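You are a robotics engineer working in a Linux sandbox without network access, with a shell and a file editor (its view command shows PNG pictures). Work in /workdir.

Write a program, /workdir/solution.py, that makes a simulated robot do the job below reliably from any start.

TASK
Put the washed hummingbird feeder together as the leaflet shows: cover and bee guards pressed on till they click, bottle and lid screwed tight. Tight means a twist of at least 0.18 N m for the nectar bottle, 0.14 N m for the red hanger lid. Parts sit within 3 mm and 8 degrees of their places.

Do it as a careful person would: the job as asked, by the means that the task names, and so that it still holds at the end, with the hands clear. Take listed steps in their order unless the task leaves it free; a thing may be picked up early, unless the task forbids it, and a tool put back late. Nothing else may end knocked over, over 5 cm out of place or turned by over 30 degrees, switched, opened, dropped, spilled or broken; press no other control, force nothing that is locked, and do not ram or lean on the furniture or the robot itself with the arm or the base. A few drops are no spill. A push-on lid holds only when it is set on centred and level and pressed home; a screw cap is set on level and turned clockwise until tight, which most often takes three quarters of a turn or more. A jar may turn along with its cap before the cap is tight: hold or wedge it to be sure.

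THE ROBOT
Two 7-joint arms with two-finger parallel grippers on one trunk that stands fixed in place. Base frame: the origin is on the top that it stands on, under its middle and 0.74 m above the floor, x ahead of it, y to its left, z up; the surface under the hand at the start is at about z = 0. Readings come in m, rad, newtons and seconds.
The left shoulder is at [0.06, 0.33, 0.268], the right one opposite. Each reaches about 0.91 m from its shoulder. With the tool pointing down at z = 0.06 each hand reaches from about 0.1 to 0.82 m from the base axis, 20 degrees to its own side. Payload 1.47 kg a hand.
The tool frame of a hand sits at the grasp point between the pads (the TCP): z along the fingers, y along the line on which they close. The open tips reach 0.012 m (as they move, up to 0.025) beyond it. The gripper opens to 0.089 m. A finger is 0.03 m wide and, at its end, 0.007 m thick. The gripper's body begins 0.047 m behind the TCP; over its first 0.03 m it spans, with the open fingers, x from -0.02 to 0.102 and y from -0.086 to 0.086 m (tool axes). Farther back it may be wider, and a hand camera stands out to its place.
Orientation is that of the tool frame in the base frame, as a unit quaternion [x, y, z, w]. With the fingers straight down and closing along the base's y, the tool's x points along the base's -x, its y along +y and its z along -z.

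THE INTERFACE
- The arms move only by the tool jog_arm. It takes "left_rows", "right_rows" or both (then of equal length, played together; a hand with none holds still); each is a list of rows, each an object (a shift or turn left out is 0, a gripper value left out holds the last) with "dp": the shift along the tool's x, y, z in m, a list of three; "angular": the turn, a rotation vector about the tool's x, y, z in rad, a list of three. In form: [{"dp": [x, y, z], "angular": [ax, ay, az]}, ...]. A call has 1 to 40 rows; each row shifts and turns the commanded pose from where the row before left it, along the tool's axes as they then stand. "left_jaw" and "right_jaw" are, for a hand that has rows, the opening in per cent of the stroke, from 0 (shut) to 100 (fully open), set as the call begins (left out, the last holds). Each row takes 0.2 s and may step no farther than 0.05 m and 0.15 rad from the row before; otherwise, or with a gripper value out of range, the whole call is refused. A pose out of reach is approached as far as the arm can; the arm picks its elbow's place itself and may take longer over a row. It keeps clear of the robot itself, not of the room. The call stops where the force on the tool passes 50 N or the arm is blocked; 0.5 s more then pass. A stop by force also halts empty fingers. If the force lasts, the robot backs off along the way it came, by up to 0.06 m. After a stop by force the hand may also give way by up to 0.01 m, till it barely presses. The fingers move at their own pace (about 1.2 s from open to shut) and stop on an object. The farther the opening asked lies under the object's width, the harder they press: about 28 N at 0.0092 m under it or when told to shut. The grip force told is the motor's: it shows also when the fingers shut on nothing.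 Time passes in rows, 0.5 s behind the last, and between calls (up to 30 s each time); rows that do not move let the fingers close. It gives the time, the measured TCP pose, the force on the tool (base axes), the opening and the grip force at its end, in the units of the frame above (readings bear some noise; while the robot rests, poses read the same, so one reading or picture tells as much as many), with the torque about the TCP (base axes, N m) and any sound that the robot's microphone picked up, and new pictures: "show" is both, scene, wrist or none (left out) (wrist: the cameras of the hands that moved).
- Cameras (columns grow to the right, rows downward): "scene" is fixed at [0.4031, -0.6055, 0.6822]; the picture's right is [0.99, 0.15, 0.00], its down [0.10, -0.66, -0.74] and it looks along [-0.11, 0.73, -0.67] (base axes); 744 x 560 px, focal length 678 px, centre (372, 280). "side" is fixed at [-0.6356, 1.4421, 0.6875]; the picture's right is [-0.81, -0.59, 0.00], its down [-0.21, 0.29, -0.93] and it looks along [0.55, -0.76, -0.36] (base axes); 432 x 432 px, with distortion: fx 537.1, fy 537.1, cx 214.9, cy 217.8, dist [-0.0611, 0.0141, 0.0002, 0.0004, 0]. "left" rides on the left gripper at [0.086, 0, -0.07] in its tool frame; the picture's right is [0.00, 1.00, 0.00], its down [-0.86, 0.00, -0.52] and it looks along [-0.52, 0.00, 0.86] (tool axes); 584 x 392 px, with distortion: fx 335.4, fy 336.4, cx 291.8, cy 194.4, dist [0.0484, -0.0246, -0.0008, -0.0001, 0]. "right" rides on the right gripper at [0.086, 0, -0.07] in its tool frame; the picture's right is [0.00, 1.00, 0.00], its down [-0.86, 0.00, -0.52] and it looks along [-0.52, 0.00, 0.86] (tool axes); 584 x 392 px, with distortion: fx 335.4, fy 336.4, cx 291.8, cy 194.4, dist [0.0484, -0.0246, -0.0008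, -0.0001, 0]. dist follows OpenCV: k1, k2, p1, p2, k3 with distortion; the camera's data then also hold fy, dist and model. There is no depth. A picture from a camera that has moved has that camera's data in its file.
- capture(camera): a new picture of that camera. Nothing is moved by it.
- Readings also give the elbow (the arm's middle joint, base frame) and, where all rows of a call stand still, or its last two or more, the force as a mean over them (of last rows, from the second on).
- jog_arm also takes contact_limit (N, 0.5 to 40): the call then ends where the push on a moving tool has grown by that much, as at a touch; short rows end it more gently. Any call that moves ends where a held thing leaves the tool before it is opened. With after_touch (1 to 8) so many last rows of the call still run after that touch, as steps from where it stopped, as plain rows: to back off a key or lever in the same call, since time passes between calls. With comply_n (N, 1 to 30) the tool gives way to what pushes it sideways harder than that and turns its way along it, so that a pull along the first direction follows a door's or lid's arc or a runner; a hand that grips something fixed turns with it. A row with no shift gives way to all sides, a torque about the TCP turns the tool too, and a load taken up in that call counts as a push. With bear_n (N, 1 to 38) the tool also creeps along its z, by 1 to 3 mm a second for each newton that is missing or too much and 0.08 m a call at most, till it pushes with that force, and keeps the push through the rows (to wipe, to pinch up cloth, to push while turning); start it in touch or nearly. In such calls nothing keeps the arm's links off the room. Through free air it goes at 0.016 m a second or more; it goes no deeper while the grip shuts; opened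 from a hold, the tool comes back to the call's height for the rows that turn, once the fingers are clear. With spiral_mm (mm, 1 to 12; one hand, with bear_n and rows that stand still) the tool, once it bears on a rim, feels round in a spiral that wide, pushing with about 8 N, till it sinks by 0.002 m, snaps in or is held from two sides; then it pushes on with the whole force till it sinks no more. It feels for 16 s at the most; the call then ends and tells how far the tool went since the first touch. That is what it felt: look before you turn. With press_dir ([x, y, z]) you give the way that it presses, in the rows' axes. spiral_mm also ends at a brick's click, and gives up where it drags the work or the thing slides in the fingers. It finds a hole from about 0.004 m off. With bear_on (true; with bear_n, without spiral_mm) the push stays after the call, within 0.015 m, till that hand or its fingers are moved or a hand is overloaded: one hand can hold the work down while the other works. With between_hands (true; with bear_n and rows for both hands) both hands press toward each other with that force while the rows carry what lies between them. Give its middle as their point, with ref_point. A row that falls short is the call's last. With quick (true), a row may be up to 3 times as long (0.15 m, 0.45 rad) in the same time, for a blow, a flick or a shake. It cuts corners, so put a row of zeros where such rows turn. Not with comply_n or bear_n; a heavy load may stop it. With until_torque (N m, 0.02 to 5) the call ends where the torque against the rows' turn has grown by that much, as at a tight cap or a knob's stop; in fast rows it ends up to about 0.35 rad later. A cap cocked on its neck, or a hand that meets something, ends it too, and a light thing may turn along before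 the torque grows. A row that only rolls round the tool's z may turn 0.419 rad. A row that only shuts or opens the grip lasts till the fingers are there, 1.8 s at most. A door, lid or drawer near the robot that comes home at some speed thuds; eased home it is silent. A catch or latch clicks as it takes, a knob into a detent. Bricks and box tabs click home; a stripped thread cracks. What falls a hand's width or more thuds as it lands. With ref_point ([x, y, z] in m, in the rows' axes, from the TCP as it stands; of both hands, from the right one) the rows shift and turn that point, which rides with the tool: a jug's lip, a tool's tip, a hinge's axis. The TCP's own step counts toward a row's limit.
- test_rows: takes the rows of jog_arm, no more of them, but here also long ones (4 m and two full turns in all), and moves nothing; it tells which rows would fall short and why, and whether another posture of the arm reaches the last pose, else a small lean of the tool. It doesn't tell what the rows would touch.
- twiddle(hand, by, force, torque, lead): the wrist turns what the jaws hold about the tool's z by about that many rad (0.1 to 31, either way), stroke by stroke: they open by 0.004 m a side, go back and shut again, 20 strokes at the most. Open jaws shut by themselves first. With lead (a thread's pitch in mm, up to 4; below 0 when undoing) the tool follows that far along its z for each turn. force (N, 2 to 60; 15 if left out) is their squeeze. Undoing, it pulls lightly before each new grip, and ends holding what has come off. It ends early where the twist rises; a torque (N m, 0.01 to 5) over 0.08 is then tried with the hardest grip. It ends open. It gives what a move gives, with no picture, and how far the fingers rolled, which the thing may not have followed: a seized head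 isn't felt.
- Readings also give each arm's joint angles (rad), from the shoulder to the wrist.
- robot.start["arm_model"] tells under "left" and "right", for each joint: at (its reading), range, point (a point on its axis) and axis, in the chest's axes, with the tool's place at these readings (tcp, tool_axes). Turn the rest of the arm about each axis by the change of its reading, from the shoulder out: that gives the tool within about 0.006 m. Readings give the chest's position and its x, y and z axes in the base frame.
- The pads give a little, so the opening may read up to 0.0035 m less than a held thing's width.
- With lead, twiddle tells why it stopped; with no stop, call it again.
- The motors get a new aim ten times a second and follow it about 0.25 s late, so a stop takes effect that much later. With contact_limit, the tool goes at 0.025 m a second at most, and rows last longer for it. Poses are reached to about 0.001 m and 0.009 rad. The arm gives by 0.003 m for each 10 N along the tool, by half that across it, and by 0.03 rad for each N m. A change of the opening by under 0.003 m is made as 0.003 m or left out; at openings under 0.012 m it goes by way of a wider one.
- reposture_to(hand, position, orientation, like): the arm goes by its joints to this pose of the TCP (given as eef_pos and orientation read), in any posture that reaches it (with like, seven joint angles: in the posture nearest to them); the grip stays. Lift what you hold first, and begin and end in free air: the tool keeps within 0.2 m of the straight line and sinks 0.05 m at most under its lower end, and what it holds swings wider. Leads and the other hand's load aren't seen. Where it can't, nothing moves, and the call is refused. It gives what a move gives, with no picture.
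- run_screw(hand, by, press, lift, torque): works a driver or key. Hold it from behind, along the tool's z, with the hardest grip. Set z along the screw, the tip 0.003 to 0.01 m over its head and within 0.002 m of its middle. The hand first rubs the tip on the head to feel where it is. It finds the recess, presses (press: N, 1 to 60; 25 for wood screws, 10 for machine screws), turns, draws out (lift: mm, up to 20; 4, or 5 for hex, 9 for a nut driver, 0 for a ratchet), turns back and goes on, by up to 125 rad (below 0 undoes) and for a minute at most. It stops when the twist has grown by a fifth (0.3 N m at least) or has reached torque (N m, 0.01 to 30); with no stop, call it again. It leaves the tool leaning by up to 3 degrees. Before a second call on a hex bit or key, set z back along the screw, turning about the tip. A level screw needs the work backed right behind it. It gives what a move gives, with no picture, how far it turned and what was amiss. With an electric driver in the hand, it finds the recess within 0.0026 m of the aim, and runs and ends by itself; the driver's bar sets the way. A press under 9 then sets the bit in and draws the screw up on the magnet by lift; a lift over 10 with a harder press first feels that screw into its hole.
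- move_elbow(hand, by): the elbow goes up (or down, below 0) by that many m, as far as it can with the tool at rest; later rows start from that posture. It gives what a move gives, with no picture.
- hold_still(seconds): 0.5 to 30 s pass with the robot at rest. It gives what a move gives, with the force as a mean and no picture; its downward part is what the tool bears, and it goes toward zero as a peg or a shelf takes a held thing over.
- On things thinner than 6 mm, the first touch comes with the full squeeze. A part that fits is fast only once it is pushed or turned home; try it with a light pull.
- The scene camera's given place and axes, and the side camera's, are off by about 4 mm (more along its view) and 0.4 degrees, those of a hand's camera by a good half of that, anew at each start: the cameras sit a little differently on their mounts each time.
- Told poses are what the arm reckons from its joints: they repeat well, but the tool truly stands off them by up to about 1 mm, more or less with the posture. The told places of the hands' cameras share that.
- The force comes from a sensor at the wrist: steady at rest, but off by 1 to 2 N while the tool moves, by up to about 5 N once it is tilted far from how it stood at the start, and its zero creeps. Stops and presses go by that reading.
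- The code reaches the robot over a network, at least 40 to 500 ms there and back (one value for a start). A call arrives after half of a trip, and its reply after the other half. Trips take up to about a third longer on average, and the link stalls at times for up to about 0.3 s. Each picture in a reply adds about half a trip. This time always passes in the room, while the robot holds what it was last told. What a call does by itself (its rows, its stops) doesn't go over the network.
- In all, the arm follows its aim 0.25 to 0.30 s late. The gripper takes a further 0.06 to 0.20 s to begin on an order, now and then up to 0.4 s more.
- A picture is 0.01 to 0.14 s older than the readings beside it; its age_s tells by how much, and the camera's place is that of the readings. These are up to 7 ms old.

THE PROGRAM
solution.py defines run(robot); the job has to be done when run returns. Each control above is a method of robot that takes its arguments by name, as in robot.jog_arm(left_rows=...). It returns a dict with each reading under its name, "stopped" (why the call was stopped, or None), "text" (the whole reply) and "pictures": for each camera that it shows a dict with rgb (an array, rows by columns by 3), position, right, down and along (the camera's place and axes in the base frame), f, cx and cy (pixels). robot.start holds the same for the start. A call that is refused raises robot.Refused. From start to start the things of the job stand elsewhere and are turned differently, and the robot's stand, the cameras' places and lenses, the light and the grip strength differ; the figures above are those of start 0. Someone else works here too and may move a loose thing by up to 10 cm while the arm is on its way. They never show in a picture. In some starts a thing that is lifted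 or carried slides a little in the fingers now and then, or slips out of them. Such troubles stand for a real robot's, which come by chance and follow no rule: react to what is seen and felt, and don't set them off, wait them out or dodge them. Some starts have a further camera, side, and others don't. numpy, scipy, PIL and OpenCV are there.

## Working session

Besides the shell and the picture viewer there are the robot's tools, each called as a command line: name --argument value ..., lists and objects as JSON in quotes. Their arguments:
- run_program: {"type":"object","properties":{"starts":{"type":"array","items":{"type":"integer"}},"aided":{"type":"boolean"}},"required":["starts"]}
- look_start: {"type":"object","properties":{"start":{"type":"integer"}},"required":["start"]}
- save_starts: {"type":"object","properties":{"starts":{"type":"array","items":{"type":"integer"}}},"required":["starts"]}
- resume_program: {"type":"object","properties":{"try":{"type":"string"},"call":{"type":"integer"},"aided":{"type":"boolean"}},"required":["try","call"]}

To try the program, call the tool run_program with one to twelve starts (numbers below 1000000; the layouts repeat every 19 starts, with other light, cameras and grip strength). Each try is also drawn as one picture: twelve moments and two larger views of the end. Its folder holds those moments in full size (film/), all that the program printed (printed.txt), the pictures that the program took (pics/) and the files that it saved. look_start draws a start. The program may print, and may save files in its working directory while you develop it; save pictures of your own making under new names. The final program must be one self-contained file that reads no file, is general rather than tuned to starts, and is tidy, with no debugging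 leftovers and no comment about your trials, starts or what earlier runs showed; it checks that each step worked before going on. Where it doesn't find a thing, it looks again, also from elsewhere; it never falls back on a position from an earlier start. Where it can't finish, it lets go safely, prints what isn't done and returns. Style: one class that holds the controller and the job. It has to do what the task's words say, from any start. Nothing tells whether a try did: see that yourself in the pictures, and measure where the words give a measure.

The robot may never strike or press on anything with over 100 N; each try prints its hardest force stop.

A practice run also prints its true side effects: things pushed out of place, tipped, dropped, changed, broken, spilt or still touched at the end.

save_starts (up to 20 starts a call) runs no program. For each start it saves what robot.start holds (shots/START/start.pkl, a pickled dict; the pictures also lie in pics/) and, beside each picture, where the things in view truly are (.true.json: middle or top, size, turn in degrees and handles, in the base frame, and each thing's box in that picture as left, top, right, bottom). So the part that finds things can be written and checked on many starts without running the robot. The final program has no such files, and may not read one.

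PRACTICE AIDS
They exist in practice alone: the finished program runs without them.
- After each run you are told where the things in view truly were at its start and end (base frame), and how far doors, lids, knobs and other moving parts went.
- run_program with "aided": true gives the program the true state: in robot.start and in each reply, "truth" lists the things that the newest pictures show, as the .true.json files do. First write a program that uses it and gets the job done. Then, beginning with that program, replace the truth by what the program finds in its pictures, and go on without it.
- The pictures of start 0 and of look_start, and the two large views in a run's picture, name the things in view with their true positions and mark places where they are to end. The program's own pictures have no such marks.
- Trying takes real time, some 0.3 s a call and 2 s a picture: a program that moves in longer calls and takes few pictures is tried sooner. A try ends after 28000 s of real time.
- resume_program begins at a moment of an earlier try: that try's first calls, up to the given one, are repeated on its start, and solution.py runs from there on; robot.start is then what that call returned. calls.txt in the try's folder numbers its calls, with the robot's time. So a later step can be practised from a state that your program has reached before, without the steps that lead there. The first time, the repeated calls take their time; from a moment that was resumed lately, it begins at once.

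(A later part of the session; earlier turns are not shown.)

```bash
cd /workdir && cat src/00_head.py src/10_arm.py src/20_move.py
```

```text
"""Puts the hummingbird feeder together as its leaflet shows.

Lengths are in metres, angles in radians. A pose is a pair (position, rotation
matrix). The origin of a part is the middle of its underside; that of the
bottle is the middle of its neck's mouth, with z along its axis.
"""
from itertools import product
from types import SimpleNamespace

import cv2
import numpy as np
from scipy.ndimage import map_coordinates
from scipy.spatial.transform import Rotation

HANDS = ("left", "right")
UP = np.array([0.0, 0.0, 1.0])
STROKE = 0.0889
DEGREE = np.pi / 180


def turn(vector):
    """The rotation matrix of a rotation vector."""
    return Rotation.from_rotvec(np.array(vector, float)).as_matrix()


def turn_between(first, second):
    """The rotation vector, in base axes, that takes one rotation to another."""
    return Rotation.from_matrix(second @ first.T).as_rotvec()


def heading(yaw, tilt=0.0):
    """A tool with its camera toward yaw, pointing down or tilted toward yaw."""
    return turn(yaw * UP) @ np.diag([1.0, -1.0, -1.0]) @ turn([0, tilt, 0])


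def level(angle):
    """The level unit vector at this azimuth."""
    return np.array([np.cos(angle), np.sin(angle), 0.0])


def azimuth(vector):
    return np.arctan2(vector[1], vector[0])


def wrapped(angle, period=2 * np.pi):
    return (angle + period / 2) % period - period / 2


def apart(first, second):
    """The distance of two points as seen from above."""
    return float(np.hypot(first[0] - second[0], first[1] - second[1]))


def placed(pose, points):
    return np.asarray(points) @ pose[1].T + pose[0]


def chained(first, second):
    return placed(first, second[0]), first[1] @ second[1]


def inverse(pose):
    return -pose[1].T @ pose[0], pose[1].T


def raised(pose, by):
    return pose[0] + by * UP, pose[1]


def rings(*profile, about=(0, 0), count=48):
    """Points on level circles, each given as (radius, height) in millimetres."""
    angles = np.linspace(0, 2 * np.pi, count, endpoint=False)
    return 1e-3 * np.vstack([
        np.c_[about[0] + radius * np.cos(angles), about[1] + radius * np.sin(angles),
              np.full(count, height)]
        for radius, height in profile])


def grid(xs, ys, zs):
    return np.array(list(product(xs, ys, zs)), float)


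def tip_depth(gap):
    """How far the finger tips reach beyond the TCP; the fingers swing on links."""
    return np.sqrt(0.055 ** 2 - (gap / 2 - 0.009) ** 2) - 0.0297


# The hand camera's nominal place in the tool frame.
MOUNT = (np.array([0.086, 0.0, -0.0704]), turn([0, -0.5434, 0]) @ turn(np.pi / 2 * UP))

# The edges of an open finger as its camera sees them, from the middle of the
# pad's lower edge: first end, second end, number of samples.
FINGER_EDGES = (
    ((0.015, 0.0025, -0.00115), (0.015, 0.0065, -0.00115), 6),
    ((0.015, 0.00797, -0.002), (0.015, 0.00797, -0.015), 10),
    ((0.012, 0.00095, 0.0), (-0.009, 0.00095, 0.0), 12),
    ((-0.015, 0.0006, -0.006), (-0.015, 0.0006, -0.028), 10))

# What each kind of part looks like: convex solids and openings that make up its
# outline, and the mix of red, green and blue in which it outshines its ground.
RED, GREEN, YELLOW = (1, -1, 0), (-1, 1, 0), (0.3, 0.7, -1)
WHITE, BLACK, CLEAR = (0, 0.3, 0.7), (-1, 0, 0), (-0.7, 0, 1.1)
LOOKS = {
    "basin": dict(colour=CLEAR, solids=[rings((62, 0), (62, 3.5)), rings((56, 3.5), (56, 30))],
                  rims=[(rings((56, 30)), 1), (rings((53, 30)), -1)]),
    "rim": dict(colour=CLEAR, rims=[(rings((56, 30)), 1), (rings((53, 30)), -1)]),
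    "perch": dict(colour=GREEN, solids=[rings((60.5, 0), (60.5, 13.7))],
                  holes=[rings((57, 0)), rings((57, 13.7))],
                  rims=[(rings((85.2, 2.5)), 1), (rings((79.6, 2.5)), -1)]),
    "cover": dict(colour=RED, solids=[rings((60.3, 0), (60.3, 11.7), (59, 13))]),
    "flower": dict(colour=WHITE, solids=[
        rings((9.3, 8.7), (9.3, 11), about=7.9 * level(k * 72 * DEGREE), count=24) for k in range(5)]),
    "guard": dict(colour=YELLOW, solids=[rings((7.6, 0), (7.5, 9.5), (6.6, 11.5), (4, 14.3), count=24)]),
    "seal": dict(colour=BLACK, solids=[rings((15.5, 0), (15.5, 6))],
                 holes=[rings((10, 0)), rings((10, 6))]),
    "bottle": dict(colour=CLEAR, solids=[
        rings((15.5, 0), (15.5, 19)), rings((15.5, 19), (28, 35), (28, 102)), rings((25, 102), (25, 112))]),
    "lid": dict(colour=RED, solids=[rings((29.1, 0), (29.1, 12), (28, 15), (8, 20))]),
}

# How many there are of each kind, and the radius and height of one.
COUNT = dict(basin=1, perch=1, cover=1, flower=4, guard=4, seal=1, bottle=1, lid=1)
BULK = dict(basin=(0.062, 0.030), perch=(0.086, 0.014), cover=(0.0605, 0.031), flower=(0.017, 0.011),
            guard=(0.0076, 0.0145), seal=(0.0155, 0.006), bottle=(0.028, 0.112), lid=(0.0295, 0.037))

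# The middles of the tops of the cover's four ports.
PORTS = rings((41, 31), count=4)

# The leaflet: half its width and depth, the length and slope of its sheet.
LEAFLET_WIDTH, LEAFLET_DEPTH, SHEET_LENGTH, SHEET_SLOPE = 0.21, 0.098, 0.3, 62 * DEGREE


class Setback(Exception):
    """A step did not work; it may be tried again."""


class FeederJob:
    """The controller of both arms and the assembly that they do."""

    def __init__(self, robot):
        self.robot = robot
        self.readings = dict(robot.start)
        self.chains = {hand: self.read_chain(hand) for hand in HANDS}
        self.mounts = {hand: MOUNT for hand in HANDS}
        self.held = {hand: None for hand in HANDS}
        self.parts = []
        self.leaflet = None
        self.sounds = ""

    # ---------------------------------------------------------------- readings

    def call(self, control, **arguments):
        """Run one control of the robot, and keep what it reads and hears."""
        reply = getattr(self.robot, control)(**arguments)
        self.readings.update(reply)
        self.sounds += " ".join(line for line in reply["text"].lower().splitlines()
                                if line.startswith(("sound", "heard")))
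        return reply

    def tool(self, hand):
        return (np.array(self.readings[hand + "_eef_pos"], float),
                Rotation.from_quat(self.readings[hand + "_orientation"]).as_matrix())

    def joints(self, hand):
        return np.array(self.readings[hand + "_joint angles"], float)

    def gap(self, hand):
        return float(np.clip(self.readings[hand + "_finger_gap"], 0, STROKE))

    def force(self, hand):
        return np.array(self.readings[hand + "_contact_force"], float)

    # -------------------------------------------------------------- kinematics

    def read_chain(self, hand):
        model = self.readings["arm_model"][hand]
        chest = np.array(self.readings["chest position"]), np.array(self.readings["chest axes"]).T
        axes = np.array(model["axis"]) @ chest[1].T
        axes /= np.linalg.norm(axes, axis=1, keepdims=True)
        rotation = Rotation.from_matrix(chest[1] @ np.array(model["tool_axes"]).T).as_matrix()
        return SimpleNamespace(
            angles=np.array(model["at"]), limits=np.array(model["range"]), axes=axes,
            points=placed(chest, model["point"]), crosses=[np.cross(np.eye(3), axis) for axis in axes],
            tool=(placed(chest, model["tcp"]), rotation))

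    def shoulder(self, hand):
        return self.chains[hand].points[0]

    def forward(self, hand, joints):
        """The tool's pose, and a point and the axis of each joint, at these angles."""
        chain = self.chains[hand]
        shift, rotation, points, axes = np.zeros(3), np.eye(3), [], []
        for point, axis, cross, angle in zip(chain.points, chain.axes, chain.crosses, joints - chain.angles):
            points.append(rotation @ point + shift)
            axes.append(rotation @ axis)
            rotation = rotation @ (np.eye(3) + np.sin(angle) * cross + (1 - np.cos(angle)) * cross @ cross)
            shift = points[-1] - rotation @ point
        return chained((shift, rotation), chain.tool), np.array(points), np.array(axes)

    def solve(self, hand, pose, swivel=0.0, near=None):
        """Joint angles for a pose, elbow up and well inside their ranges, or None."""
        chain = self.chains[hand]
        if near is None:
            out = azimuth(pose[0] - 0.2 * pose[1][:, 2] - self.shoulder(hand))
            joints = np.array([out * np.sign(chain.axes[0, 2]) - 0.8 * swivel, 0, swivel, 1.8, 0, 1.2, 0])
            (_, rotation), _, axes = self.forward(hand, joints)
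            joints[6] = azimuth(rotation.T @ pose[1][:, 0]) * np.sign(axes[6] @ rotation[:, 2])
        else:
            joints = np.array(near)
        free = [0, 1, 3, 4, 5, 6]
        for _ in range(40):
            (position, rotation), points, axes = self.forward(hand, joints)
            error = np.r_[pose[0] - position, 0.3 * turn_between(rotation, pose[1])]
            if np.linalg.norm(error) < 3e-4:
                joints[6] = wrapped(joints[6])
                room = np.minimum(joints - chain.limits[:, 0], chain.limits[:, 1] - joints)
                return joints if room.min() > 0.12 and joints[3] > 0.5 else None
            slopes = np.r_[np.cross(axes, position - points).T, 0.3 * axes.T][:, free]
            step = np.linalg.solve(slopes.T @ slopes + 1e-4 * np.eye(6), slopes.T @ error)
            joints[free] += step / max(1, np.abs(step).max() / 0.4)
        return None

    # ------------------------------------------------------------------ motion

    def jog(self, hand, pose=None, gap=None, step=0.03, swing=0.12, still=0, **options):
        """Move a tool straight to a pose, step by step; tell why it stopped, or None."""
        position, rotation = self.tool(hand)
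        rows = []
        if pose is not None:
            shift, twist = pose[0] - position, rotation.T @ turn_between(rotation, pose[1])
            count = int(max(np.linalg.norm(shift) / step, np.linalg.norm(twist) / swing)) + 1
            rows = [dict(dp=((rotation @ turn(twist * k / count)).T @ shift / count).tolist(),
                         angular=(twist / count).tolist()) for k in range(count)]
        rows += [dict(dp=[0, 0, 0])] * max(still, not rows)
        if gap is not None:
            options[hand + "_jaw"] = float(np.clip(100 * gap / STROKE, 0, 100))
        for first in range(0, len(rows), 40):
            reply = self.call("jog_arm", **{hand + "_rows": rows[first:first + 40]}, **options)
            if reply["stopped"]:
                return reply["stopped"]
        return None

    def look(self, hand, pose=None, **options):
        """Move to a pose, if one is given, come to rest and take a picture."""
        self.jog(hand, pose, still=3, show="wrist", **options)
        return self.view(self.readings["pictures"][hand], hand)

    def swing(self, hand, joints):
        """Go by the joints to these angles."""
        position, rotation = self.forward(hand, joints)[0]
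        return self.call("reposture_to", hand=hand, position=position.tolist(), like=joints.tolist(),
                         orientation=Rotation.from_matrix(rotation).as_quat().tolist())["stopped"]
```

```bash
cd /workdir && cat src/30_see.py dev.py x1.py
```

```text
    # ----------------------------------------------------------------- cameras

    def view(self, picture, hand=None):
        """A picture with its camera's pose, and a mask of what the own fingers hide."""
        axes = np.array([picture["right"], picture["down"], picture["along"]], float).T
        view = SimpleNamespace(
            rgb=np.asarray(picture["rgb"], np.float32), hand=hand,
            camera=(np.array(picture["position"], float), Rotation.from_matrix(axes).as_matrix()),
            focal=np.array([picture["f"], picture.get("fy", picture["f"])]),
            centre=np.array([picture["cx"], picture["cy"]]),
            lens=np.array(picture.get("dist", np.zeros(5)), float))
        view.hidden = np.zeros(view.rgb.shape[:2], np.uint8)
        if hand:
            view.tool = self.tool(hand)[0], view.camera[1] @ MOUNT[1].T
            view.gap = self.gap(hand)
            view.camera = chained(view.tool, self.mounts[hand])
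            for side in (1, -1):
                pad = np.array([0, view.gap / 2, tip_depth(view.gap)])
                for box in (grid((-0.016, 0.016), (0, 0.009), (0, -0.06)),
                            grid((-0.016, 0.016), (0, 0.016), (-0.015, -0.06)),
                            np.r_[grid((-0.02, 0.02), (0, 0.02), (-0.03,)), grid((-0.02, 0.02), (0, 0.05), (-0.06,))]):
                    self.hide(view, placed(view.tool, (box + pad) * [1, side, 1]))
        return view

    def hide(self, view, points):
        """Mask the part of a picture that a convex solid covers."""
        pixels = self.project(view, points)
        pixels = pixels[np.isfinite(pixels).all(axis=1)]
        if len(pixels) > 2:
            corners = cv2.convexHull(np.round(pixels).astype(np.int32))
            cv2.fillConvexPoly(view.hidden, corners, 1)
            cv2.polylines(view.hidden, [corners], True, 1, 5)

    @staticmethod
    def project(view, points):
        """The pixels of points; not a number for points behind the camera."""
        x, y, z = np.moveaxis((np.asarray(points) - view.camera[0]) @ view.camera[1], -1, 0)
        z = np.where(z > 0.01, z, np.nan)
        x, y = x / z, y / z
        square = np.minimum(x * x + y * y, 1.5)
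        k1, k2, p1, p2, k3 = view.lens
        stretch = 1 + square * (k1 + square * (k2 + square * k3))
        return view.centre + view.focal * np.stack([
            x * stretch + 2 * p1 * x * y + p2 * (square + 2 * x * x),
            y * stretch + 2 * p2 * x * y + p1 * (square + 2 * y * y)], axis=-1)

    @staticmethod
    def unproject(view, pixels, height):
        """Where the rays through pixels meet the level plane at this height."""
        matrix = np.r_[np.c_[np.diag(view.focal), view.centre], [UP]]
        flat = cv2.undistortPoints(np.array(pixels, float).reshape(-1, 1, 2), matrix, view.lens)[:, 0]
        rays = np.c_[flat, np.ones(len(flat))] @ view.camera[1].T
        return view.camera[0] + rays * ((height - view.camera[0][2]) / rays[:, 2])[:, None]

    @staticmethod
    def sample(image, pixels):
        pixels = np.nan_to_num(pixels, nan=-9.0)
        return map_coordinates(image, [pixels[..., 1], pixels[..., 0]], order=1, mode="nearest")

    def shows(self, view, pixels):
        """Which pixels lie in the picture and are not masked."""
        pixels = np.nan_to_num(pixels, nan=-9.0)
        inside = ((pixels > 3) & (pixels < np.array(view.hidden.shape[::-1]) - 4)).all(axis=-1)
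        return inside & (self.sample(view.hidden, pixels) == 0)

    # ---------------------------------------------------------------- outlines

    def contour(self, view, points):
        """Points along the outline of a convex solid, their outward normals in the
        picture, and a function that tells how far outside it any pixels lie."""
        pixels = self.project(view, points)
        if not np.isfinite(pixels).all():
            return np.zeros((0, 3)), np.zeros((0, 2)), lambda others: np.full(len(others), np.inf)
        first = cv2.convexHull(pixels.astype(np.float32), returnPoints=False)[:, 0]
        second = np.roll(first, -1)
        sides = pixels[second] - pixels[first]
        lengths = np.linalg.norm(sides, axis=1) + 1e-9
        normals = sides[:, ::-1] * [1, -1] / lengths[:, None]
        normals *= np.sign(np.sum(normals * (pixels[first] - pixels.mean(axis=0)), axis=1))[:, None]
        ends = np.cumsum(lengths)
        along = np.linspace(0, ends[-1], int(np.clip(ends[-1] / 3, 20, 160)), endpoint=False)
        side = np.searchsorted(ends, along)
        share = ((ends[side] - along) / lengths[side])[:, None]
        offsets = np.sum(normals * pixels[first], axis=1)
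        return (points[first[side]] * share + points[second[side]] * (1 - share), normals[side],
                lambda others: (others @ normals.T - offsets).max(axis=1))

    def outline(self, view, kind, pose):
        """The points where a part borders on its ground, and normals that leave the part."""
        looks, found = LOOKS[kind], []
        for name, sign in (("solids", 1), ("holes", -1)):
            contours = [self.contour(view, placed(pose, points)) for points in looks.get(name, ())]
            for own in contours:
                pixels = self.project(view, own[0])
                bare = np.ones(len(pixels), bool)
                for other in contours:
                    if other is not own:
                        bare &= sign * other[2](pixels) > -0.1
                found.append((own[0][bare], sign * own[1][bare]))
        for points, sign in looks.get("rims", ()):
            own = self.contour(view, placed(pose, points))
            found.append((own[0], sign * own[1]))
        points, normals = (np.vstack(column) for column in zip(*found))
        return points, normals

    def edges(self, image, pixels, normals, reach):
        """How far along each normal the image falls most steeply, and how steeply."""
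        steps = np.arange(-reach - 1.5, reach + 1.6, 0.5)
        line = pixels[:, None] + steps[:, None] * normals[:, None]
        across = normals[:, None, ::-1] * [0.8, -0.8]
        profile = sum(self.sample(image, line + k * across) for k in (-1, 0, 1)) / 3
        fall = np.maximum(profile[:, :-3] + profile[:, 1:-2] - profile[:, 2:-1] - profile[:, 3:], 0) / 2
        steps = steps[1:-2] + 0.25
        best = np.argmax((fall * np.exp(-0.5 * (steps / reach) ** 2))[:, 1:-1], axis=1) + 1
        before, peak, after = (fall[np.arange(len(pixels)), best + k] for k in (-1, 0, 1))
        between = np.clip(0.5 * (before - after) / np.minimum(before - 2 * peak + after, -1e-6), -1, 1)
        return steps[best] + 0.5 * between, peak

    def match(self, view, image, outline, pose, spread, reach, contrast=6.0):
        """Shift and turn a pose till its outline lies on the edges of the image.

        spread tells how far it may be off along and about the base axes. The
        result holds the pose, the share of the outline that is in sight and the
        share of that which lies on an edge.
        """
        spread, moved = np.array(spread, float), np.zeros(6)
        result = SimpleNamespace(pose=pose, seen=0.0, quality=0.0, contrast=0.0)
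        for radius in (reach, max(reach * 0.6, 2), max(reach * 0.3, 2), 2, 1.5):
            points, normals = outline(pose)
            pixels = self.project(view, points)
            shown = self.shows(view, pixels)
            if shown.sum() < 8:
                return result
            points, normals, pixels = points[shown], normals[shown], pixels[shown]
            offsets, strength = self.edges(image, pixels, normals, radius)
            motions = [*np.eye(3), *(np.cross(axis, points - pose[0]) for axis in np.eye(3))]
            slopes = np.array([np.sum((self.project(view, points + 1e-4 * motion) - pixels) * normals, axis=1)
                               for motion in motions]).T * 1e4 * spread
            step = np.zeros(6)
            for width in np.geomspace(radius, max(0.4, radius / 5), 6):
                weights = np.clip(strength / (2 * contrast), 0, 1) ** 2 / (1 + ((offsets - slopes @ step) / width) ** 2)
                weighted = slopes.T * weights
                step = np.linalg.solve(weighted @ slopes + 2 * np.eye(6), weighted @ offsets - 2 * moved)
            moved += step
            pose = pose[0] + (step * spread)[:3], turn((step * spread)[3:]) @ pose[1]
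        good = (np.abs(offsets - slopes @ step) < 1.0) & (strength > contrast)
        return SimpleNamespace(pose=pose, seen=shown.mean(), quality=good.mean(), contrast=np.median(strength))

    def fit(self, view, kind, pose, within=0.004, spread=None):
        """Match a part of this kind that lies within some distance of a pose."""
        if spread is None:
            spread = [0.02, 0.02, 0, 0, 0, 0.5 if kind in ("flower", "bottle") else 0]
        reach = max(2.5, within * view.focal[0] / np.linalg.norm(pose[0] - view.camera[0]))
        return self.match(view, view.rgb @ np.float32(LOOKS[kind]["colour"]),
                          lambda at: self.outline(view, kind, at), pose, spread, reach)

    def calibrate(self, view):
        """The camera's true place on its hand as the open fingers show it, and the match's quality."""
        bare = SimpleNamespace(**{**vars(view), "hidden": 0 * view.hidden, "camera": MOUNT})
        pad = np.array([0, view.gap / 2, tip_depth(view.gap)])
        sides = [(side, (np.linspace(*edge) + pad) * [1, side, 1]) for side in (1, -1) for edge in FINGER_EDGES]

        def outline(pose):
            normals = []
            for side, points in sides:
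                pixels = self.project(bare, placed(pose, np.r_[points, [(pad + [0, 0.004, -0.01]) * [1, side, 1]]]))
                normal = (pixels[-2] - pixels[0])[::-1] * [1, -1]
                normal *= np.sign(normal @ (pixels[0] - pixels[-1])) / np.linalg.norm(normal)
                normals += [normal] * len(points)
            return placed(pose, np.vstack([points for _, points in sides])), np.array(normals)

        darkness = -16 * np.sqrt(view.rgb.mean(axis=2))
        found = max((self.match(bare, darkness, outline, (shift, np.eye(3)), [0.01] * 3 + [0.008] * 3, 14)
                     for shift in grid((-0.003, 0.003), (-0.003, 0.003), (0,))), key=lambda match: match.quality)
        return chained(inverse(found.pose), MOUNT), found.quality

    def port_marks(self, view, pose, tops=PORTS):
        """Correct the cover's pose by the dark holes in its ports; None if too few show."""
        scale = view.focal[0] / np.linalg.norm(placed(pose, tops).mean(axis=0) - view.camera[0])
        red = view.rgb[..., 0]
        disc = cv2.getStructuringElement(cv2.MORPH_ELLIPSE, (int(0.004 * scale) | 1,) * 2)
        pits = cv2.morphologyEx(red, cv2.MORPH_BLACKHAT, disc)
        smooth = cv2.GaussianBlur(pits, (0, 0), 0.0007 * scale) * (1 - view.hidden)
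        trials = [(pose[0] + shift, pose[1] @ turn(angle * UP))
                  for angle in np.arange(-45, 45, 1.0) * DEGREE
                  for shift in grid((-0.001, 0, 0.001), (-0.001, 0, 0.001), (0,))]
        pixels = self.project(view, np.array([placed(trial, tops) for trial in trials]))
        pose = trials[int(np.argmax((np.sqrt(self.sample(smooth, pixels)) * self.shows(view, pixels)).sum(axis=1)))]
        size = int(0.0022 * scale) + 1
        window = np.stack(np.meshgrid(*[np.arange(-size, size + 0.1, 0.5)] * 2), axis=-1).reshape(-1, 2)
        marks = {}
        for index, top in enumerate(placed(pose, tops)):
            pixel = self.project(view, top)
            if not self.shows(view, pixel + window).all():
                continue
            depths = self.sample(smooth, pixel + window)
            if depths.max() > 18:
                pixels = pixel + window[np.argmax(depths)] + window
                weights = np.maximum(self.sample(pits, pixels) - 0.5 * depths.max(), 0) + 1e-9
                mark = self.unproject(view, weights @ pixels / weights.sum(), top[2])[0]
                if apart(mark, top) < 0.0015:
                    marks[index] = mark
        if len(marks) < 2:
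            return None
        seen, model = np.array(list(marks.values())), placed(pose, tops[list(marks)])
        arms, targets = model - model.mean(axis=0), seen - seen.mean(axis=0)
        twist = turn(np.arctan2(np.cross(arms, targets)[:, 2].sum(), np.sum(arms * targets)) * UP)
        pose = seen.mean(axis=0) + twist @ (pose[0] - model.mean(axis=0)), twist @ pose[1]
        return SimpleNamespace(pose=pose, marks=marks,
                               error=np.abs(placed(pose, tops[list(marks)]) - seen).max())



# ===================================================================== DEV ONLY
import os, pickle, time, sys, traceback
np.set_printoptions(suppress=True, precision=4, linewidth=200)
_LOG = open('log.txt', 'w') if os.path.basename(os.getcwd()) != 'workdir' and os.path.exists('.link') else sys.stdout
def log(*a):
    _LOG.write(' '.join(map(str, a)) + '\n'); _LOG.flush()
NAMES = dict(basin='nectar basin', perch='green perch ring', cover='red basin cover', flower='white feeder flower', guard='yellow bee guard', seal='black seal ring', bottle='nectar bottle', lid='red hanger lid')
def mm(v): return np.round(np.asarray(v) * 1e3, 1)
def dg(v): return np.round(np.degrees(v), 1)
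def pp(pose): return f"{mm(pose[0])} r{dg(Rotation.from_matrix(pose[1]).as_rotvec())}"
class Dev(FeederJob):
    n = 0; nv = 0; truth = None
    def call(self, control, **a):
        try:
            r = super().call(control, **a)
        except self.robot.Refused as e:
            log('REFUSED', control, str(e)[:300]); raise
        if control != 'test_rows': self.n += 1
        if r.get('truth'): self.truth = r['truth']
        hs = [a['hand']] if 'hand' in a else [h for h in HANDS if h + '_rows' in a]
        extra = [l[:260] for l in r['text'].split('\n') if not l.startswith(('left_', 'right_', 'chest', 'time:')) and 'joints allow' not in l]
        opt = {k: (round(v, 2) if isinstance(v, float) else v) for k, v in a.items() if k not in ('hand', 'left_rows', 'right_rows', 'position', 'orientation', 'like', 'show')}
        s = f"{self.n} t{self.readings['time']:.0f} {control[:4]} {opt or ''}"
        for h in hs if 'time' in r else []:
            p, R = self.tool(h)
            s += f" {h[0]} {mm(p)} yaw{dg(azimuth(-R[:,1])-np.pi/2):.0f} z{dg(R[:2,2])} F{r[h+'_contact_force']} T{r[h+'_wrist_torque']} gap{r[h+'_finger_gap']*1e3:.1f}/{r[h+'_grip_force']}"
            if control == 'reposture_to': s += f" q{np.round(self.joints(h),2)}"
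        log(s, extra or '')
        return r
    def view(self, picture, hand=None):
        v = super().view(picture, hand); self.nv += 1; v.name = f'v{self.nv:03d}'
        if _LOG is not sys.stdout:
            d = dict(vars(v)); d['rgb'] = None; d['truth'] = self.truth; d['call'] = self.n
            pickle.dump(d, open(v.name + '.pkl', 'wb')); cv2.imwrite(v.name + '.png', np.asarray(picture['rgb'])[..., ::-1])
            log('   view', v.name)
        return v
    def true(self, kind, near=None):
        T = [t for t in self.truth if t['name'] == NAMES[kind]]
        if near is not None: T.sort(key=lambda t: apart(t['centre'], near))
        return T
    def true_pose(self, t):
        c = np.array(t['centre'], float)
        if 'bottle' in t['name'] and t['tilt'] > 45:
            ax = -level(t['yaw'] * DEGREE); return c - .056 * ax, turn(np.cross(UP, ax) * np.pi / 2)
        return np.array([c[0], c[1], max(0, t['foot_top_z'][0])]), turn(t['yaw'] * DEGREE * UP)
    def tell(self, *kinds):
        self.call('capture', camera='scene')
        for k in kinds:
            for t in self.true(k): log('   TRUE', k, mm(t['centre']), 'yaw', t['yaw'], 'tilt', t['tilt'], mm(t['foot_top_z']), {a: b for a, b in t.items() if a not in ('name', 'centre', 'yaw', 'tilt', 'foot_top_z', 'size', 'box')} or '')
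def load_view(path):
    d = pickle.load(open(path + '.pkl', 'rb')); d['rgb'] = cv2.imread(path + '.png')[..., ::-1].astype(np.float32)
    return SimpleNamespace(**d)
class X(Dev):
    def go(self,h,pose,z=.13):
        p,R=self.tool(h)
        if p[2]<z-.005: self.jog(h,(np.r_[p[:2],z],R))
        q=self.solve(h,(np.r_[pose[0][:2],max(z,pose[0][2])],pose[1])); self.swing(h,q)
    def out(self,h,p): return azimuth(p-self.shoulder(h))
    def cal(self):
        for h in HANDS:
            self.mounts[h],q=self.calibrate(self.look(h,gap=STROKE)); log('cal',h,q,mm(self.mounts[h][0]-MOUNT[0]),dg(turn_between(MOUNT[1],self.mounts[h][1])))
    def see(self,h,kind,pose,R,within=.004,dist=.085,off=0):
        tgt=(pose[0]+dist*UP-off*R[:,0],R); self.go(h,tgt); v=self.look(h,tgt); return self.f(v,kind,pose,within),v
    def f(self,v,kind,pose,within=.004,spread=None):
        c=[self.fit(v,kind,(pose[0],pose[1]@turn(a*DEGREE*UP)),within,spread) for a in((0,24,48) if kind=='flower' and spread is None else(0,))]
        m=max(c,key=lambda m:m.quality); log('   fit',kind,pp(m.pose),'moved',mm(m.pose[0]-pose[0]),f'seen {m.seen:.2f} q {m.quality:.2f} c {m.contrast:.0f}'); return m.pose
    def fine(self,h,pose,above=.006):
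        for k in range(4):
            self.jog(h,raised(pose,above*(1-k/5)),still=2,step=.015); e=self.tool(h)[0]-pose[0]; log('   fine',mm(e))
            if np.hypot(*e[:2])<.00035: break
    def down(self,h,dz,**o):
        p,R=self.tool(h); return self.jog(h,(p-dz*UP,R),**o)
def run(robot):
    j=X(robot); j.truth=robot.start['truth']; h='left'
    j.go('right',(np.array([.25,-.45,.35]),heading(-.5))); j.go('left',(np.array([.3,.35,.3]),heading(0))); j.cal()
    # perch
    basin=j.true_pose(j.true('basin')[0]); basin,v=j.see(h,'basin',basin,heading(j.out(h,basin[0])),dist=.12)
    perch=j.true_pose(j.true('perch')[0]); yaw=0; R=heading(yaw); perch,v=j.see(h,'perch',perch,R,dist=.16)
    g=(perch[0]+.0587*R[:,1]+(.008+tip_depth(.003))*UP,R)
    v=j.look(h,raised(g,.04),gap=.02); perch=j.f(v,'perch',perch); g=(perch[0]+.0587*R[:,1]+(.008+tip_depth(.003))*UP,R)
    j.jog(h,g,step=.01,still=2); v=j.look(h,gap=0); v=j.look(h); perch=j.f(v,'perch',perch); rel=chained(inverse(v.tool),perch)
    v=j.look(h,raised(g,.06),step=.01); j.f(v,'perch',chained(v.tool,rel),spread=[.005]*3+[.1,.1,0]); j.tell('perch')
    R=heading(.3); tgt=(basin[0]+.03*UP-R@rel[0],R); j.go(h,tgt); v=j.look(h,raised(tgt,.02))
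    pe=j.f(v,'perch',chained(v.tool,rel),spread=[.005]*3+[.1,.1,0]); basin=j.f(v,'basin',basin); j.f(v,'rim',basin); rel=chained(inverse(v.tool),pe)
    R=turn(np.cross(pe[1][:,2],UP))@v.tool[1]; tgt=(basin[0]+.03*UP-R@rel[0],R); j.fine(h,tgt); j.look(h)
    j.down(h,.012,step=.002,contact_limit=3); j.look(h); j.tell('perch','basin')
    j.look(h,gap=.012); j.look(h,raised(j.tool(h),.08)); j.tell('perch','basin')
    # cover
    cover=j.true_pose(j.true('cover')[0]); cover,v=j.see(h,'cover',cover,heading(j.out(h,cover[0])),dist=.11)
    m=j.port_marks(v,cover); log('   ports',pp(m.pose),len(m.marks),mm(m.error)); cover=m.pose
    yaw=j.out(h,cover[0]); yaw+=wrapped(azimuth(cover[1][:,0])+np.pi/4-yaw,np.pi/2); R=heading(yaw)
    g=(cover[0]+(.015+tip_depth(.04))*UP,R); v=j.look(h,raised(g,.05),gap=.052); j.f(v,'cover',cover); m=j.port_marks(v,cover); log('   ports',pp(m.pose),len(m.marks),mm(m.error)); cover=m.pose
    g=(cover[0]+(.015+tip_depth(.04))*UP,R); j.jog(h,g,step=.01,still=2); j.jog(h,gap=0); v=j.look(h); cover=j.f(v,'cover',cover); rel=chained(inverse(v.tool),cover)
    v=j.look(h,raised(g,.06),step=.01); j.f(v,'cover',chained(v.tool,rel),spread=[.005]*3+[.1,.1,0]); j.tell('cover')
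    tgt=(basin[0]+.03*UP-R@rel[0],R); j.go(h,tgt,.16); v=j.look(h,raised(tgt,.06)); j.f(v,'rim',basin); v=j.look(h,raised(tgt,.03)); j.f(v,'rim',basin)
    j.fine(h,tgt); j.down(h,.02,step=.002,contact_limit=4); j.tell('cover','basin')
    for n in(8,15,22,30,38):
        j.jog(h,still=8,bear_n=n); j.tell('cover')
        if 'click' in j.sounds: break
    j.look(h,gap=.052); j.look(h,raised(j.tool(h),.08)); j.tell('cover','basin','perch')
```

run_program --starts '[8]' --aided true

```text
start 8: the program ran to its end; ended at 97 s after 59 calls; force stops 0; side effects: none; picture: runs/006_start8/film.png
truly, at the start (base frame, m): nectar basin middle [0.36, 0.25, 0.015], turned -90.0 degrees; green perch ring middle [0.199, 0.485, 0.006], turned -100.0 degrees; white feeder flower middle [0.416, 0.361, 0.006], turned 168.0 degrees; white feeder flower middle [0.449, 0.552, 0.006], turned 27.0 degrees; white feeder flower middle [0.252, 0.289, 0.006], turned -174.0 degrees; white feeder flower middle [0.402, 0.473, 0.006], turned -70.0 degrees; black seal ring middle [0.297, -0.094, 0.003], turned 36.0 degrees; red basin cover middle [0.316, 0.09, 0.016], turned -119.0 degrees; yellow bee guard middle [0.473, 0.303, 0.007], turned -84.0 degrees; yellow bee guard middle [0.522, 0.034, 0.007], turned 37.0 degrees; yellow bee guard middle [0.131, 0.091, 0.007], turned 93.0 degrees; yellow bee guard middle [0.496, 0.249, 0.007], turned 145.0 degrees; nectar bottle middle [0.404, -0.112, 0.028], turned 168.0 degrees; red hanger lid middle [0.144, -0.022, 0.018], turned -30.0 degrees; leaflet middle [0.692, 0.203, 0.133], turned -92.0 degrees
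truly, at the end (base frame, m): nectar basin middle [0.363, 0.25, 0.015], turned -90.0 degrees; green perch ring middle [0.199, 0.485, 0.006], turned -100.0 degrees; white feeder flower middle [0.416, 0.361, 0.006], turned 168.0 degrees; white feeder flower middle [0.449, 0.552, 0.006], turned 27.0 degrees; white feeder flower middle [0.252, 0.289, 0.006], turned -174.0 degrees; white feeder flower middle [0.402, 0.473, 0.006], turned -70.0 degrees; black seal ring middle [0.297, -0.094, 0.003], turned 36.0 degrees; red basin cover middle [0.363, 0.25, 0.038], turned -119.0 degrees; yellow bee guard middle [0.473, 0.303, 0.007], turned -84.0 degrees; yellow bee guard middle [0.522, 0.034, 0.007], turned 37.0 degrees; yellow bee guard middle [0.131, 0.091, 0.007], turned 93.0 degrees; yellow bee guard middle [0.496, 0.249, 0.007], turned 145.0 degrees; nectar bottle middle [0.404, -0.112, 0.028], turned 168.0 degrees; red hanger lid middle [0.144, -0.022, 0.018], turned -30.0 degrees; leaflet middle [0.692, 0.203, 0.133], turned -92.0 degrees
```

```bash
cd /workdir && cat runs/006_start8/log.txt | cut -c1-420
```

```text
1 t4 repo  r [ 250.  -450.2  350. ] yaw-29 z[ 0.2 -0.1] F[-0.1, -0.1, 0.1] T[0.0, -0.02, 0.0] gap88.8/0.1 q[-0.56 -0.87 -0.    2.37 -0.    1.63 -0.06] 
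2 t8 repo  l [300.1 349.9 299.6] yaw-0 z[-0.1  0.1] F[0.2, 0.0, 0.1] T[0.0, 0.03, 0.01] gap88.8/0.1 q[-0.08 -0.84 -0.    2.51 -0.    1.48 -0.08] 
3 t9 jog_ {'left_jaw': 100.0} l [300.3 349.9 299.9] yaw-0 z[-0.1  0.1] F[0.1, 0.1, 0.0] T[-0.01, 0.02, 0.01] gap88.8/0.1 
   view v001
cal left 1.0 [ 0.8  0.1 -7.2] [-0.1 -0.   0.1]
4 t11 jog_ {'right_jaw': 100.0} r [ 249.9 -450.2  350.1] yaw-28 z[0.1 0.1] F[-0.1, -0.1, 0.1] T[0.02, -0.01, 0.0] gap88.8/0.0 
   view v002
cal right 0.9571428571428572 [0.6 1.4 3.6] [ 0.  0. -0.]
5 t12 repo  l [360.2 250.1 129.7] yaw-15 z[-0.1  0.1] F[0.5, 0.0, -0.1] T[-0.02, 0.05, 0.0] gap88.8/0.0 q[ 0.25 -0.4   0.01  2.74  0.    0.81 -0.  ] 
6 t14 jog_  l [359.4 249.7 120.1] yaw-15 z[-0.1  0. ] F[0.2, 0.1, 0.1] T[0.0, 0.03, 0.01] gap88.8/0.0 
   view v003
   fit basin [361.1 250.1   0. ] r[  0.   0. -90.] moved [1.1 0.1 0. ] seen 1.00 q 0.73 c 15
7 t15 jog_  l [359.5 249.6 130.2] yaw-15 z[ 0. -0.] F[0.2, -0.1, 0.1] T[0.01, 0.02, 0.0] gap88.8/0.1 
8 t17 repo  l [198.2 485.3 159.6] yaw-0 z[ 0.3 -0.2] F[0.2, 0.0, 0.0] T[0.01, 0.03, 0.01] gap88.8/0.0 q[-0.82 -0.97 -0.03  2.97 -0.02  1.15 -0.83] 
9 t19 jog_  l [199.6 484.4 160.8] yaw0 z[-0.2  0.2] F[0.1, -0.2, 0.1] T[0.03, 0.02, 0.01] gap88.8/0.0 
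   view v004
   fit perch [200.5 485.4   0. ] r[  -0.   -0. -100.] moved [1.5 0.4 0. ] seen 0.94 q 0.78 c 12
10 t22 jog_ {'left_jaw': 22.5} l [200.3 427.   72.8] yaw-0 z[-0.1  0.1] F[0.2, 0.1, 0.1] T[-0.01, 0.03, 0.0] gap20.1/0.1 
   view v005
   fit perch [200.  485.6   0. ] r[  -0.   -0. -100.] moved [-0.5  0.2  0. ] seen 0.74 q 0.48 c 10
11 t24 jog_  l [201.7 427.6  41.1] yaw-0 z[-0.1  0. ] F[0.1, -0.1, 0.2] T[0.01, 0.01, 0.01] gap20.1/0.1 ['left hand out of reach, approached as far as the arm can: row 5 (row 5: joint 2, 4 at its end (1 is at the shoulder); short by 0.009 m and 0.0 rad)']
12 t25 jog_ {'left_jaw': 0.0} l [201.7 427.7  41.1] yaw-0 z[-0.5 -0.3] F[0.0, 0.0, 0.1] T[-0.01, 0.0, 0.01] gap0.0/22.9 
   view v006
13 t27 jog_  l [201.7 427.7  41.1] yaw-0 z[-0.5 -0.3] F[-0.1, 0.0, 0.1] T[0.0, -0.02, 0.01] gap0.0/22.1 
   view v007
   fit perch [199.8 485.3   0. ] r[  -0.   -0. -100.] moved [-0.2 -0.3  0. ] seen 0.54 q 0.42 c 8
14 t29 jog_  l [199.4 426.   92.5] yaw0 z[0.2 0.2] F[0.1, -0.1, -0.1] T[0.02, 0.01, 0.0] gap0.0/23.0 
   view v008
   fit perch [199.2 484.4  49.7] r[  1.8   4.3 -99.4] moved [ 1.7  0.5 -2.2] seen 0.52 q 0.03 c 0
15 t29 capt {'camera': 'scene'} ['taken']
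   TRUE perch [199. 485.   6.] yaw -100.0 tilt 0 [-1. 14.] 
16 t31 jog_  l [199.4 426.4 130.3] yaw0 z[0.3 0.3] F[0.0, 0.1, -0.1] T[-0.01, 0.0, 0.0] gap0.0/22.9 
17 t34 repo  l [380.3 194.6 129.9] yaw17 z[-0.1 -0. ] F[0.1, 0.0, 0.2] T[0.01, 0.01, 0.01] gap0.0/23.0 q[ 0.41 -0.26 -0.01  2.62 -0.    0.78  0.7 ] 
18 t35 jog_  l [379.3 196.4  91. ] yaw17 z[ 0.  -0.1] F[0.2, 0.0, 0.1] T[0.01, 0.02, 0.0] gap0.0/22.8 
   view v009
   fit perch [360.7 251.5  48.6] r[  1.6   2.7 -82.5] moved [ 0.3  0.6 -1.4] seen 0.54 q 0.00 c 0
   fit basin [360.8 250.6   0. ] r[  0.   0. -90.] moved [-0.3  0.5  0. ] seen 0.80 q 0.79 c 13
   fit rim [360.8 250.5   0. ] r[  0.   0. -90.] moved [-0. -0.  0.] seen 0.80 q 0.69 c 10
19 t37 jog_  l [379.5 197.4  81. ] yaw17 z[ 1.  -2.5] F[-0.1, -0.1, 0.2] T[0.01, -0.01, 0.01] gap0.0/22.9 
   fine [ 0.8 -0.1  5.8]
20 t38 jog_  l [378.8 198.   80.3] yaw17 z[ 1.  -2.5] F[0.1, 0.1, 0.2] T[0.0, 0.01, 0.01] gap0.0/22.4 
   fine [0.1 0.5 5.1]
21 t40 jog_  l [378.1 197.   78.8] yaw17 z[ 0.9 -3.2] F[-0.1, 0.1, 0.3] T[-0.01, -0.04, 0.0] gap0.0/22.7 
   fine [-0.6 -0.5  3.6]
22 t41 jog_  l [378.8 197.6  77.9] yaw17 z[ 1.  -2.5] F[0.0, -0.1, 0.2] T[0.02, -0.01, 0.0] gap0.0/23.0 
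   fine [0.1 0.1 2.7]
23 t42 jog_  l [378.8 197.6  77.9] yaw17 z[ 1.  -2.5] F[0.1, 0.0, 0.2] T[0.01, 0.01, 0.0] gap0.0/23.0 
   view v010
24 t44 jog_ {'contact_limit': 3} l [378.7 198.2  65.1] yaw17 z[ 1.  -2.5] F[0.2, 0.1, 0.2] T[0.0, 0.02, 0.0] gap0.0/22.5 
25 t46 jog_  l [378.8 198.1  65.3] yaw17 z[ 1.  -2.5] F[0.1, 0.0, 0.2] T[0.0, 0.01, 0.0] gap0.0/22.4 
   view v011
26 t46 capt {'camera': 'scene'} ['taken']
   TRUE perch [199. 485.   6.] yaw -100.0 tilt 0 [-1. 14.] 
   TRUE basin [360. 250.  15.] yaw -90.0 tilt 0 [ 0. 30.] 
27 t48 jog_ {'left_jaw': 13.5} l [378.8 198.1  65.3] yaw18 z[ 1.  -2.5] F[0.1, 0.0, 0.1] T[0.0, 0.0, 0.0] gap11.9/0.1 
   view v012
28 t50 jog_  l [379.1 197.7 145.8] yaw18 z[ 1.  -2.5] F[0.0, 0.0, 0.1] T[0.01, 0.0, 0.0] gap11.9/0.0 
   view v013
29 t50 capt {'camera': 'scene'} ['taken']
   TRUE perch [199. 485.   6.] yaw -100.0 tilt 0 [-1. 14.] 
   TRUE basin [360. 250.  15.] yaw -90.0 tilt 0 [ 0. 30.] 
30 t52 repo  l [315.9  90.2 129.4] yaw-43 z[-0.1  0.1] F[0.1, 0.0, 0.0] T[0.0, 0.02, 0.0] gap11.9/0.0 q[ 0.75 -0.25  0.01  2.61  0.    0.78  0.  ] 
31 t54 jog_  l [316.1  90.5 110.8] yaw-43 z[ 0. -0.] F[0.2, 0.2, 0.1] T[-0.03, 0.03, 0.0] gap11.9/0.0 
   view v014
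   fit cover [317.   89.6   0. ] r[  -0.   -0. -119.] moved [ 1.  -0.4  0. ] seen 0.89 q 0.83 c 35
   ports [316.9  89.7   0. ] r[  -0.    -0.  -163.7] 3 0.1
32 t56 jog_ {'left_jaw': 58.49} l [317.3  89.4  89.4] yaw-29 z[ 0.1 -0. ] F[-0.1, 0.3, 0.3] T[-0.03, -0.01, 0.01] gap52.1/0.0 
   view v015
   fit cover [317.3  89.8   0. ] r[  -0.    -0.  -163.7] moved [0.4 0.1 0. ] seen 0.85 q 0.89 c 33
   ports [317.   89.9   0. ] r[  -0.    -0.  -163.7] 4 0.1
33 t58 jog_  l [316.1  89.3  38.5] yaw-28 z[ 0. -0.] F[0.1, 0.0, 0.1] T[0.01, 0.01, 0.01] gap52.1/0.0 
34 t60 jog_ {'left_jaw': 0.0} l [316.1  89.4  38.5] yaw-28 z[ 0. -0.] F[0.2, 0.0, 0.2] T[0.02, 0.03, 0.01] gap39.9/28.3 
35 t62 jog_  l [316.1  89.4  38.5] yaw-28 z[ 0. -0.] F[-0.1, -0.1, 0.9] T[-0.06, -0.1, -0.02] gap39.9/28.2 
   view v016
   fit cover [316.5  89.3   0. ] r[  -0.    -0.  -163.7] moved [-0.5 -0.6  0. ] seen 0.74 q 0.81 c 25
36 t64 jog_  l [317.4  89.5  99.4] yaw-29 z[ 0. -0.] F[-0.1, 0.1, -0.6] T[-0.01, -0.03, 0.01] gap39.9/28.2 
   view v017
   fit cover [317.8  89.3  60.6] r[   0.8   -0.6 -164.1] moved [ 0.  -0.  -0.3] seen 0.74 q 0.99 c 28
37 t64 capt {'camera': 'scene'} ['taken']
   TRUE cover [317.  90.  76.] yaw -119.0 tilt 0 [61. 92.] 
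38 t66 jog_  l [317.1  89.8 160. ] yaw-29 z[ 0. -0.] F[0.1, 0.0, -0.7] T[0.02, 0.01, -0.01] gap39.9/27.7 
39 t68 repo  l [359.8 251.  159.9] yaw-29 z[ 0. -0.] F[0.0, -0.1, -0.7] T[0.02, -0.02, 0.0] gap39.9/27.9 q[ 0.26 -0.47  0.    2.69  0.    0.92 -0.24] 
40 t70 jog_  l [360.5 250.3 128.5] yaw-28 z[ 0. -0.] F[-0.1, 0.1, -0.5] T[-0.01, -0.02, 0.0] gap39.9/28.3 
   view v018
   fit rim [360.9 249.5   0. ] r[  0.   0. -90.] moved [ 0.  -1.1  0. ] seen 0.92 q 0.31 c 1
41 t71 jog_  l [360.7 251.4  98.6] yaw-29 z[ 0.1 -0. ] F[0.1, -0.1, -0.4] T[0.02, 0.01, 0.0] gap39.9/28.2 
   view v019
   fit rim [360.6 249.4   0. ] r[  0.   0. -90.] moved [-0.3 -1.2  0. ] seen 0.84 q 0.20 c 1
42 t73 jog_  l [359.9 250.7  74.3] yaw-29 z[ 0.1 -0. ] F[0.0, 0.1, -0.4] T[0.0, -0.01, 0.01] gap39.9/27.8 
   fine [-0.5 -0.1  5.8]
43 t74 jog_  l [360.9 250.   73.1] yaw-28 z[-0.2  0.2] F[0.0, 0.1, -0.5] T[-0.02, -0.01, 0.01] gap39.9/27.9 
   fine [ 0.5 -0.8  4.6]
44 t76 jog_  l [360.4 251.   72.8] yaw-29 z[ 0.2 -0.2] F[0.2, 0.1, -0.7] T[0.0, 0.02, 0.01] gap39.9/27.4 
   fine [-0.   0.2  4.3]
45 t78 jog_ {'contact_limit': 4} l [360.5 250.6  61.7] yaw-29 z[ 0.1 -0. ] F[-0.2, 0.0, 0.7] T[0.01, 0.05, 0.0] gap39.9/27.8 ["stopped in row 8 (left hand): the force on the tool changed by as much as was asked; the commanded pose now lies on the row's line, as far along as the tool got"]
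46 t78 capt {'camera': 'scene'} ['taken']
   TRUE cover [360. 251.  39.] yaw -119.0 tilt 0 [23. 54.] 
   TRUE basin [360. 251.  15.] yaw -90.0 tilt 0 [ 0. 30.] 
47 t81 jog_ {'bear_n': 8} l [361.  250.5  61.6] yaw-29 z[ 0.2 -0.2] F[-1.6, -0.6, 7.2] T[0.0, 0.12, 0.01] gap39.9/27.7 
48 t81 capt {'camera': 'scene'} ['taken']
   TRUE cover [360. 251.  39.] yaw -119.0 tilt 0 [23. 54.] 
49 t84 jog_ {'bear_n': 15} l [361.8 250.4  61.7] yaw-29 z[ 0.2 -0.2] F[-5.1, 0.2, 15.3] T[-0.01, 0.18, -0.01] gap39.9/28.3 
50 t84 capt {'camera': 'scene'} ['taken']
   TRUE cover [361. 251.  39.] yaw -119.0 tilt 0 [23. 54.] 
51 t86 jog_ {'bear_n': 22} l [362.2 250.2  60.7] yaw-29 z[ 0.4 -0.1] F[-5.2, 1.3, 20.7] T[-0.01, 0.13, 0.0] gap39.9/28.0 
52 t86 capt {'camera': 'scene'} ['taken']
   TRUE cover [362. 251.  39.] yaw -119.0 tilt 0 [23. 54.] 
53 t89 jog_ {'bear_n': 30} l [362.8 250.   58.5] yaw-29 z[ 0.3 -0.2] F[-8.0, 0.9, 28.9] T[0.05, 0.31, 0.01] gap39.9/28.0 ['heard: snap']
54 t89 capt {'camera': 'scene'} ['taken']
   TRUE cover [362. 250.  38.] yaw -119.0 tilt 0 [22. 53.] 
55 t92 jog_ {'bear_n': 38} l [363.7 249.8  58.4] yaw-29 z[ 0.3 -0.2] F[-11.3, 1.8, 36.6] T[0.06, 0.39, 0.0] gap39.9/28.1 
56 t92 capt {'camera': 'scene'} ['taken']
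   TRUE cover [363. 250.  38.] yaw -119.0 tilt 0 [22. 53.] 
57 t95 jog_ {'left_jaw': 58.49} l [363.7 249.8  58.5] yaw-29 z[ 0.2 -0.2] F[0.0, 0.1, -0.1] T[-0.01, -0.02, 0.0] gap52.1/0.1 
   view v020
58 t97 jog_  l [360.7 250.5 122.7] yaw-29 z[-0.2 -0.3] F[0.0, 0.0, -0.2] T[0.0, 0.0, 0.0] gap52.1/0.1 
   view v021
59 t97 capt {'camera': 'scene'} ['taken']
   TRUE cover [363. 250.  38.] yaw -119.0 tilt 0 [22. 53.] 
   TRUE basin [363. 250.  15.] yaw -90.0 tilt 0 [ 0. 30.] 
   TRUE perch [199. 485.   6.] yaw -100.0 tilt 0 [-1. 14.] 
```

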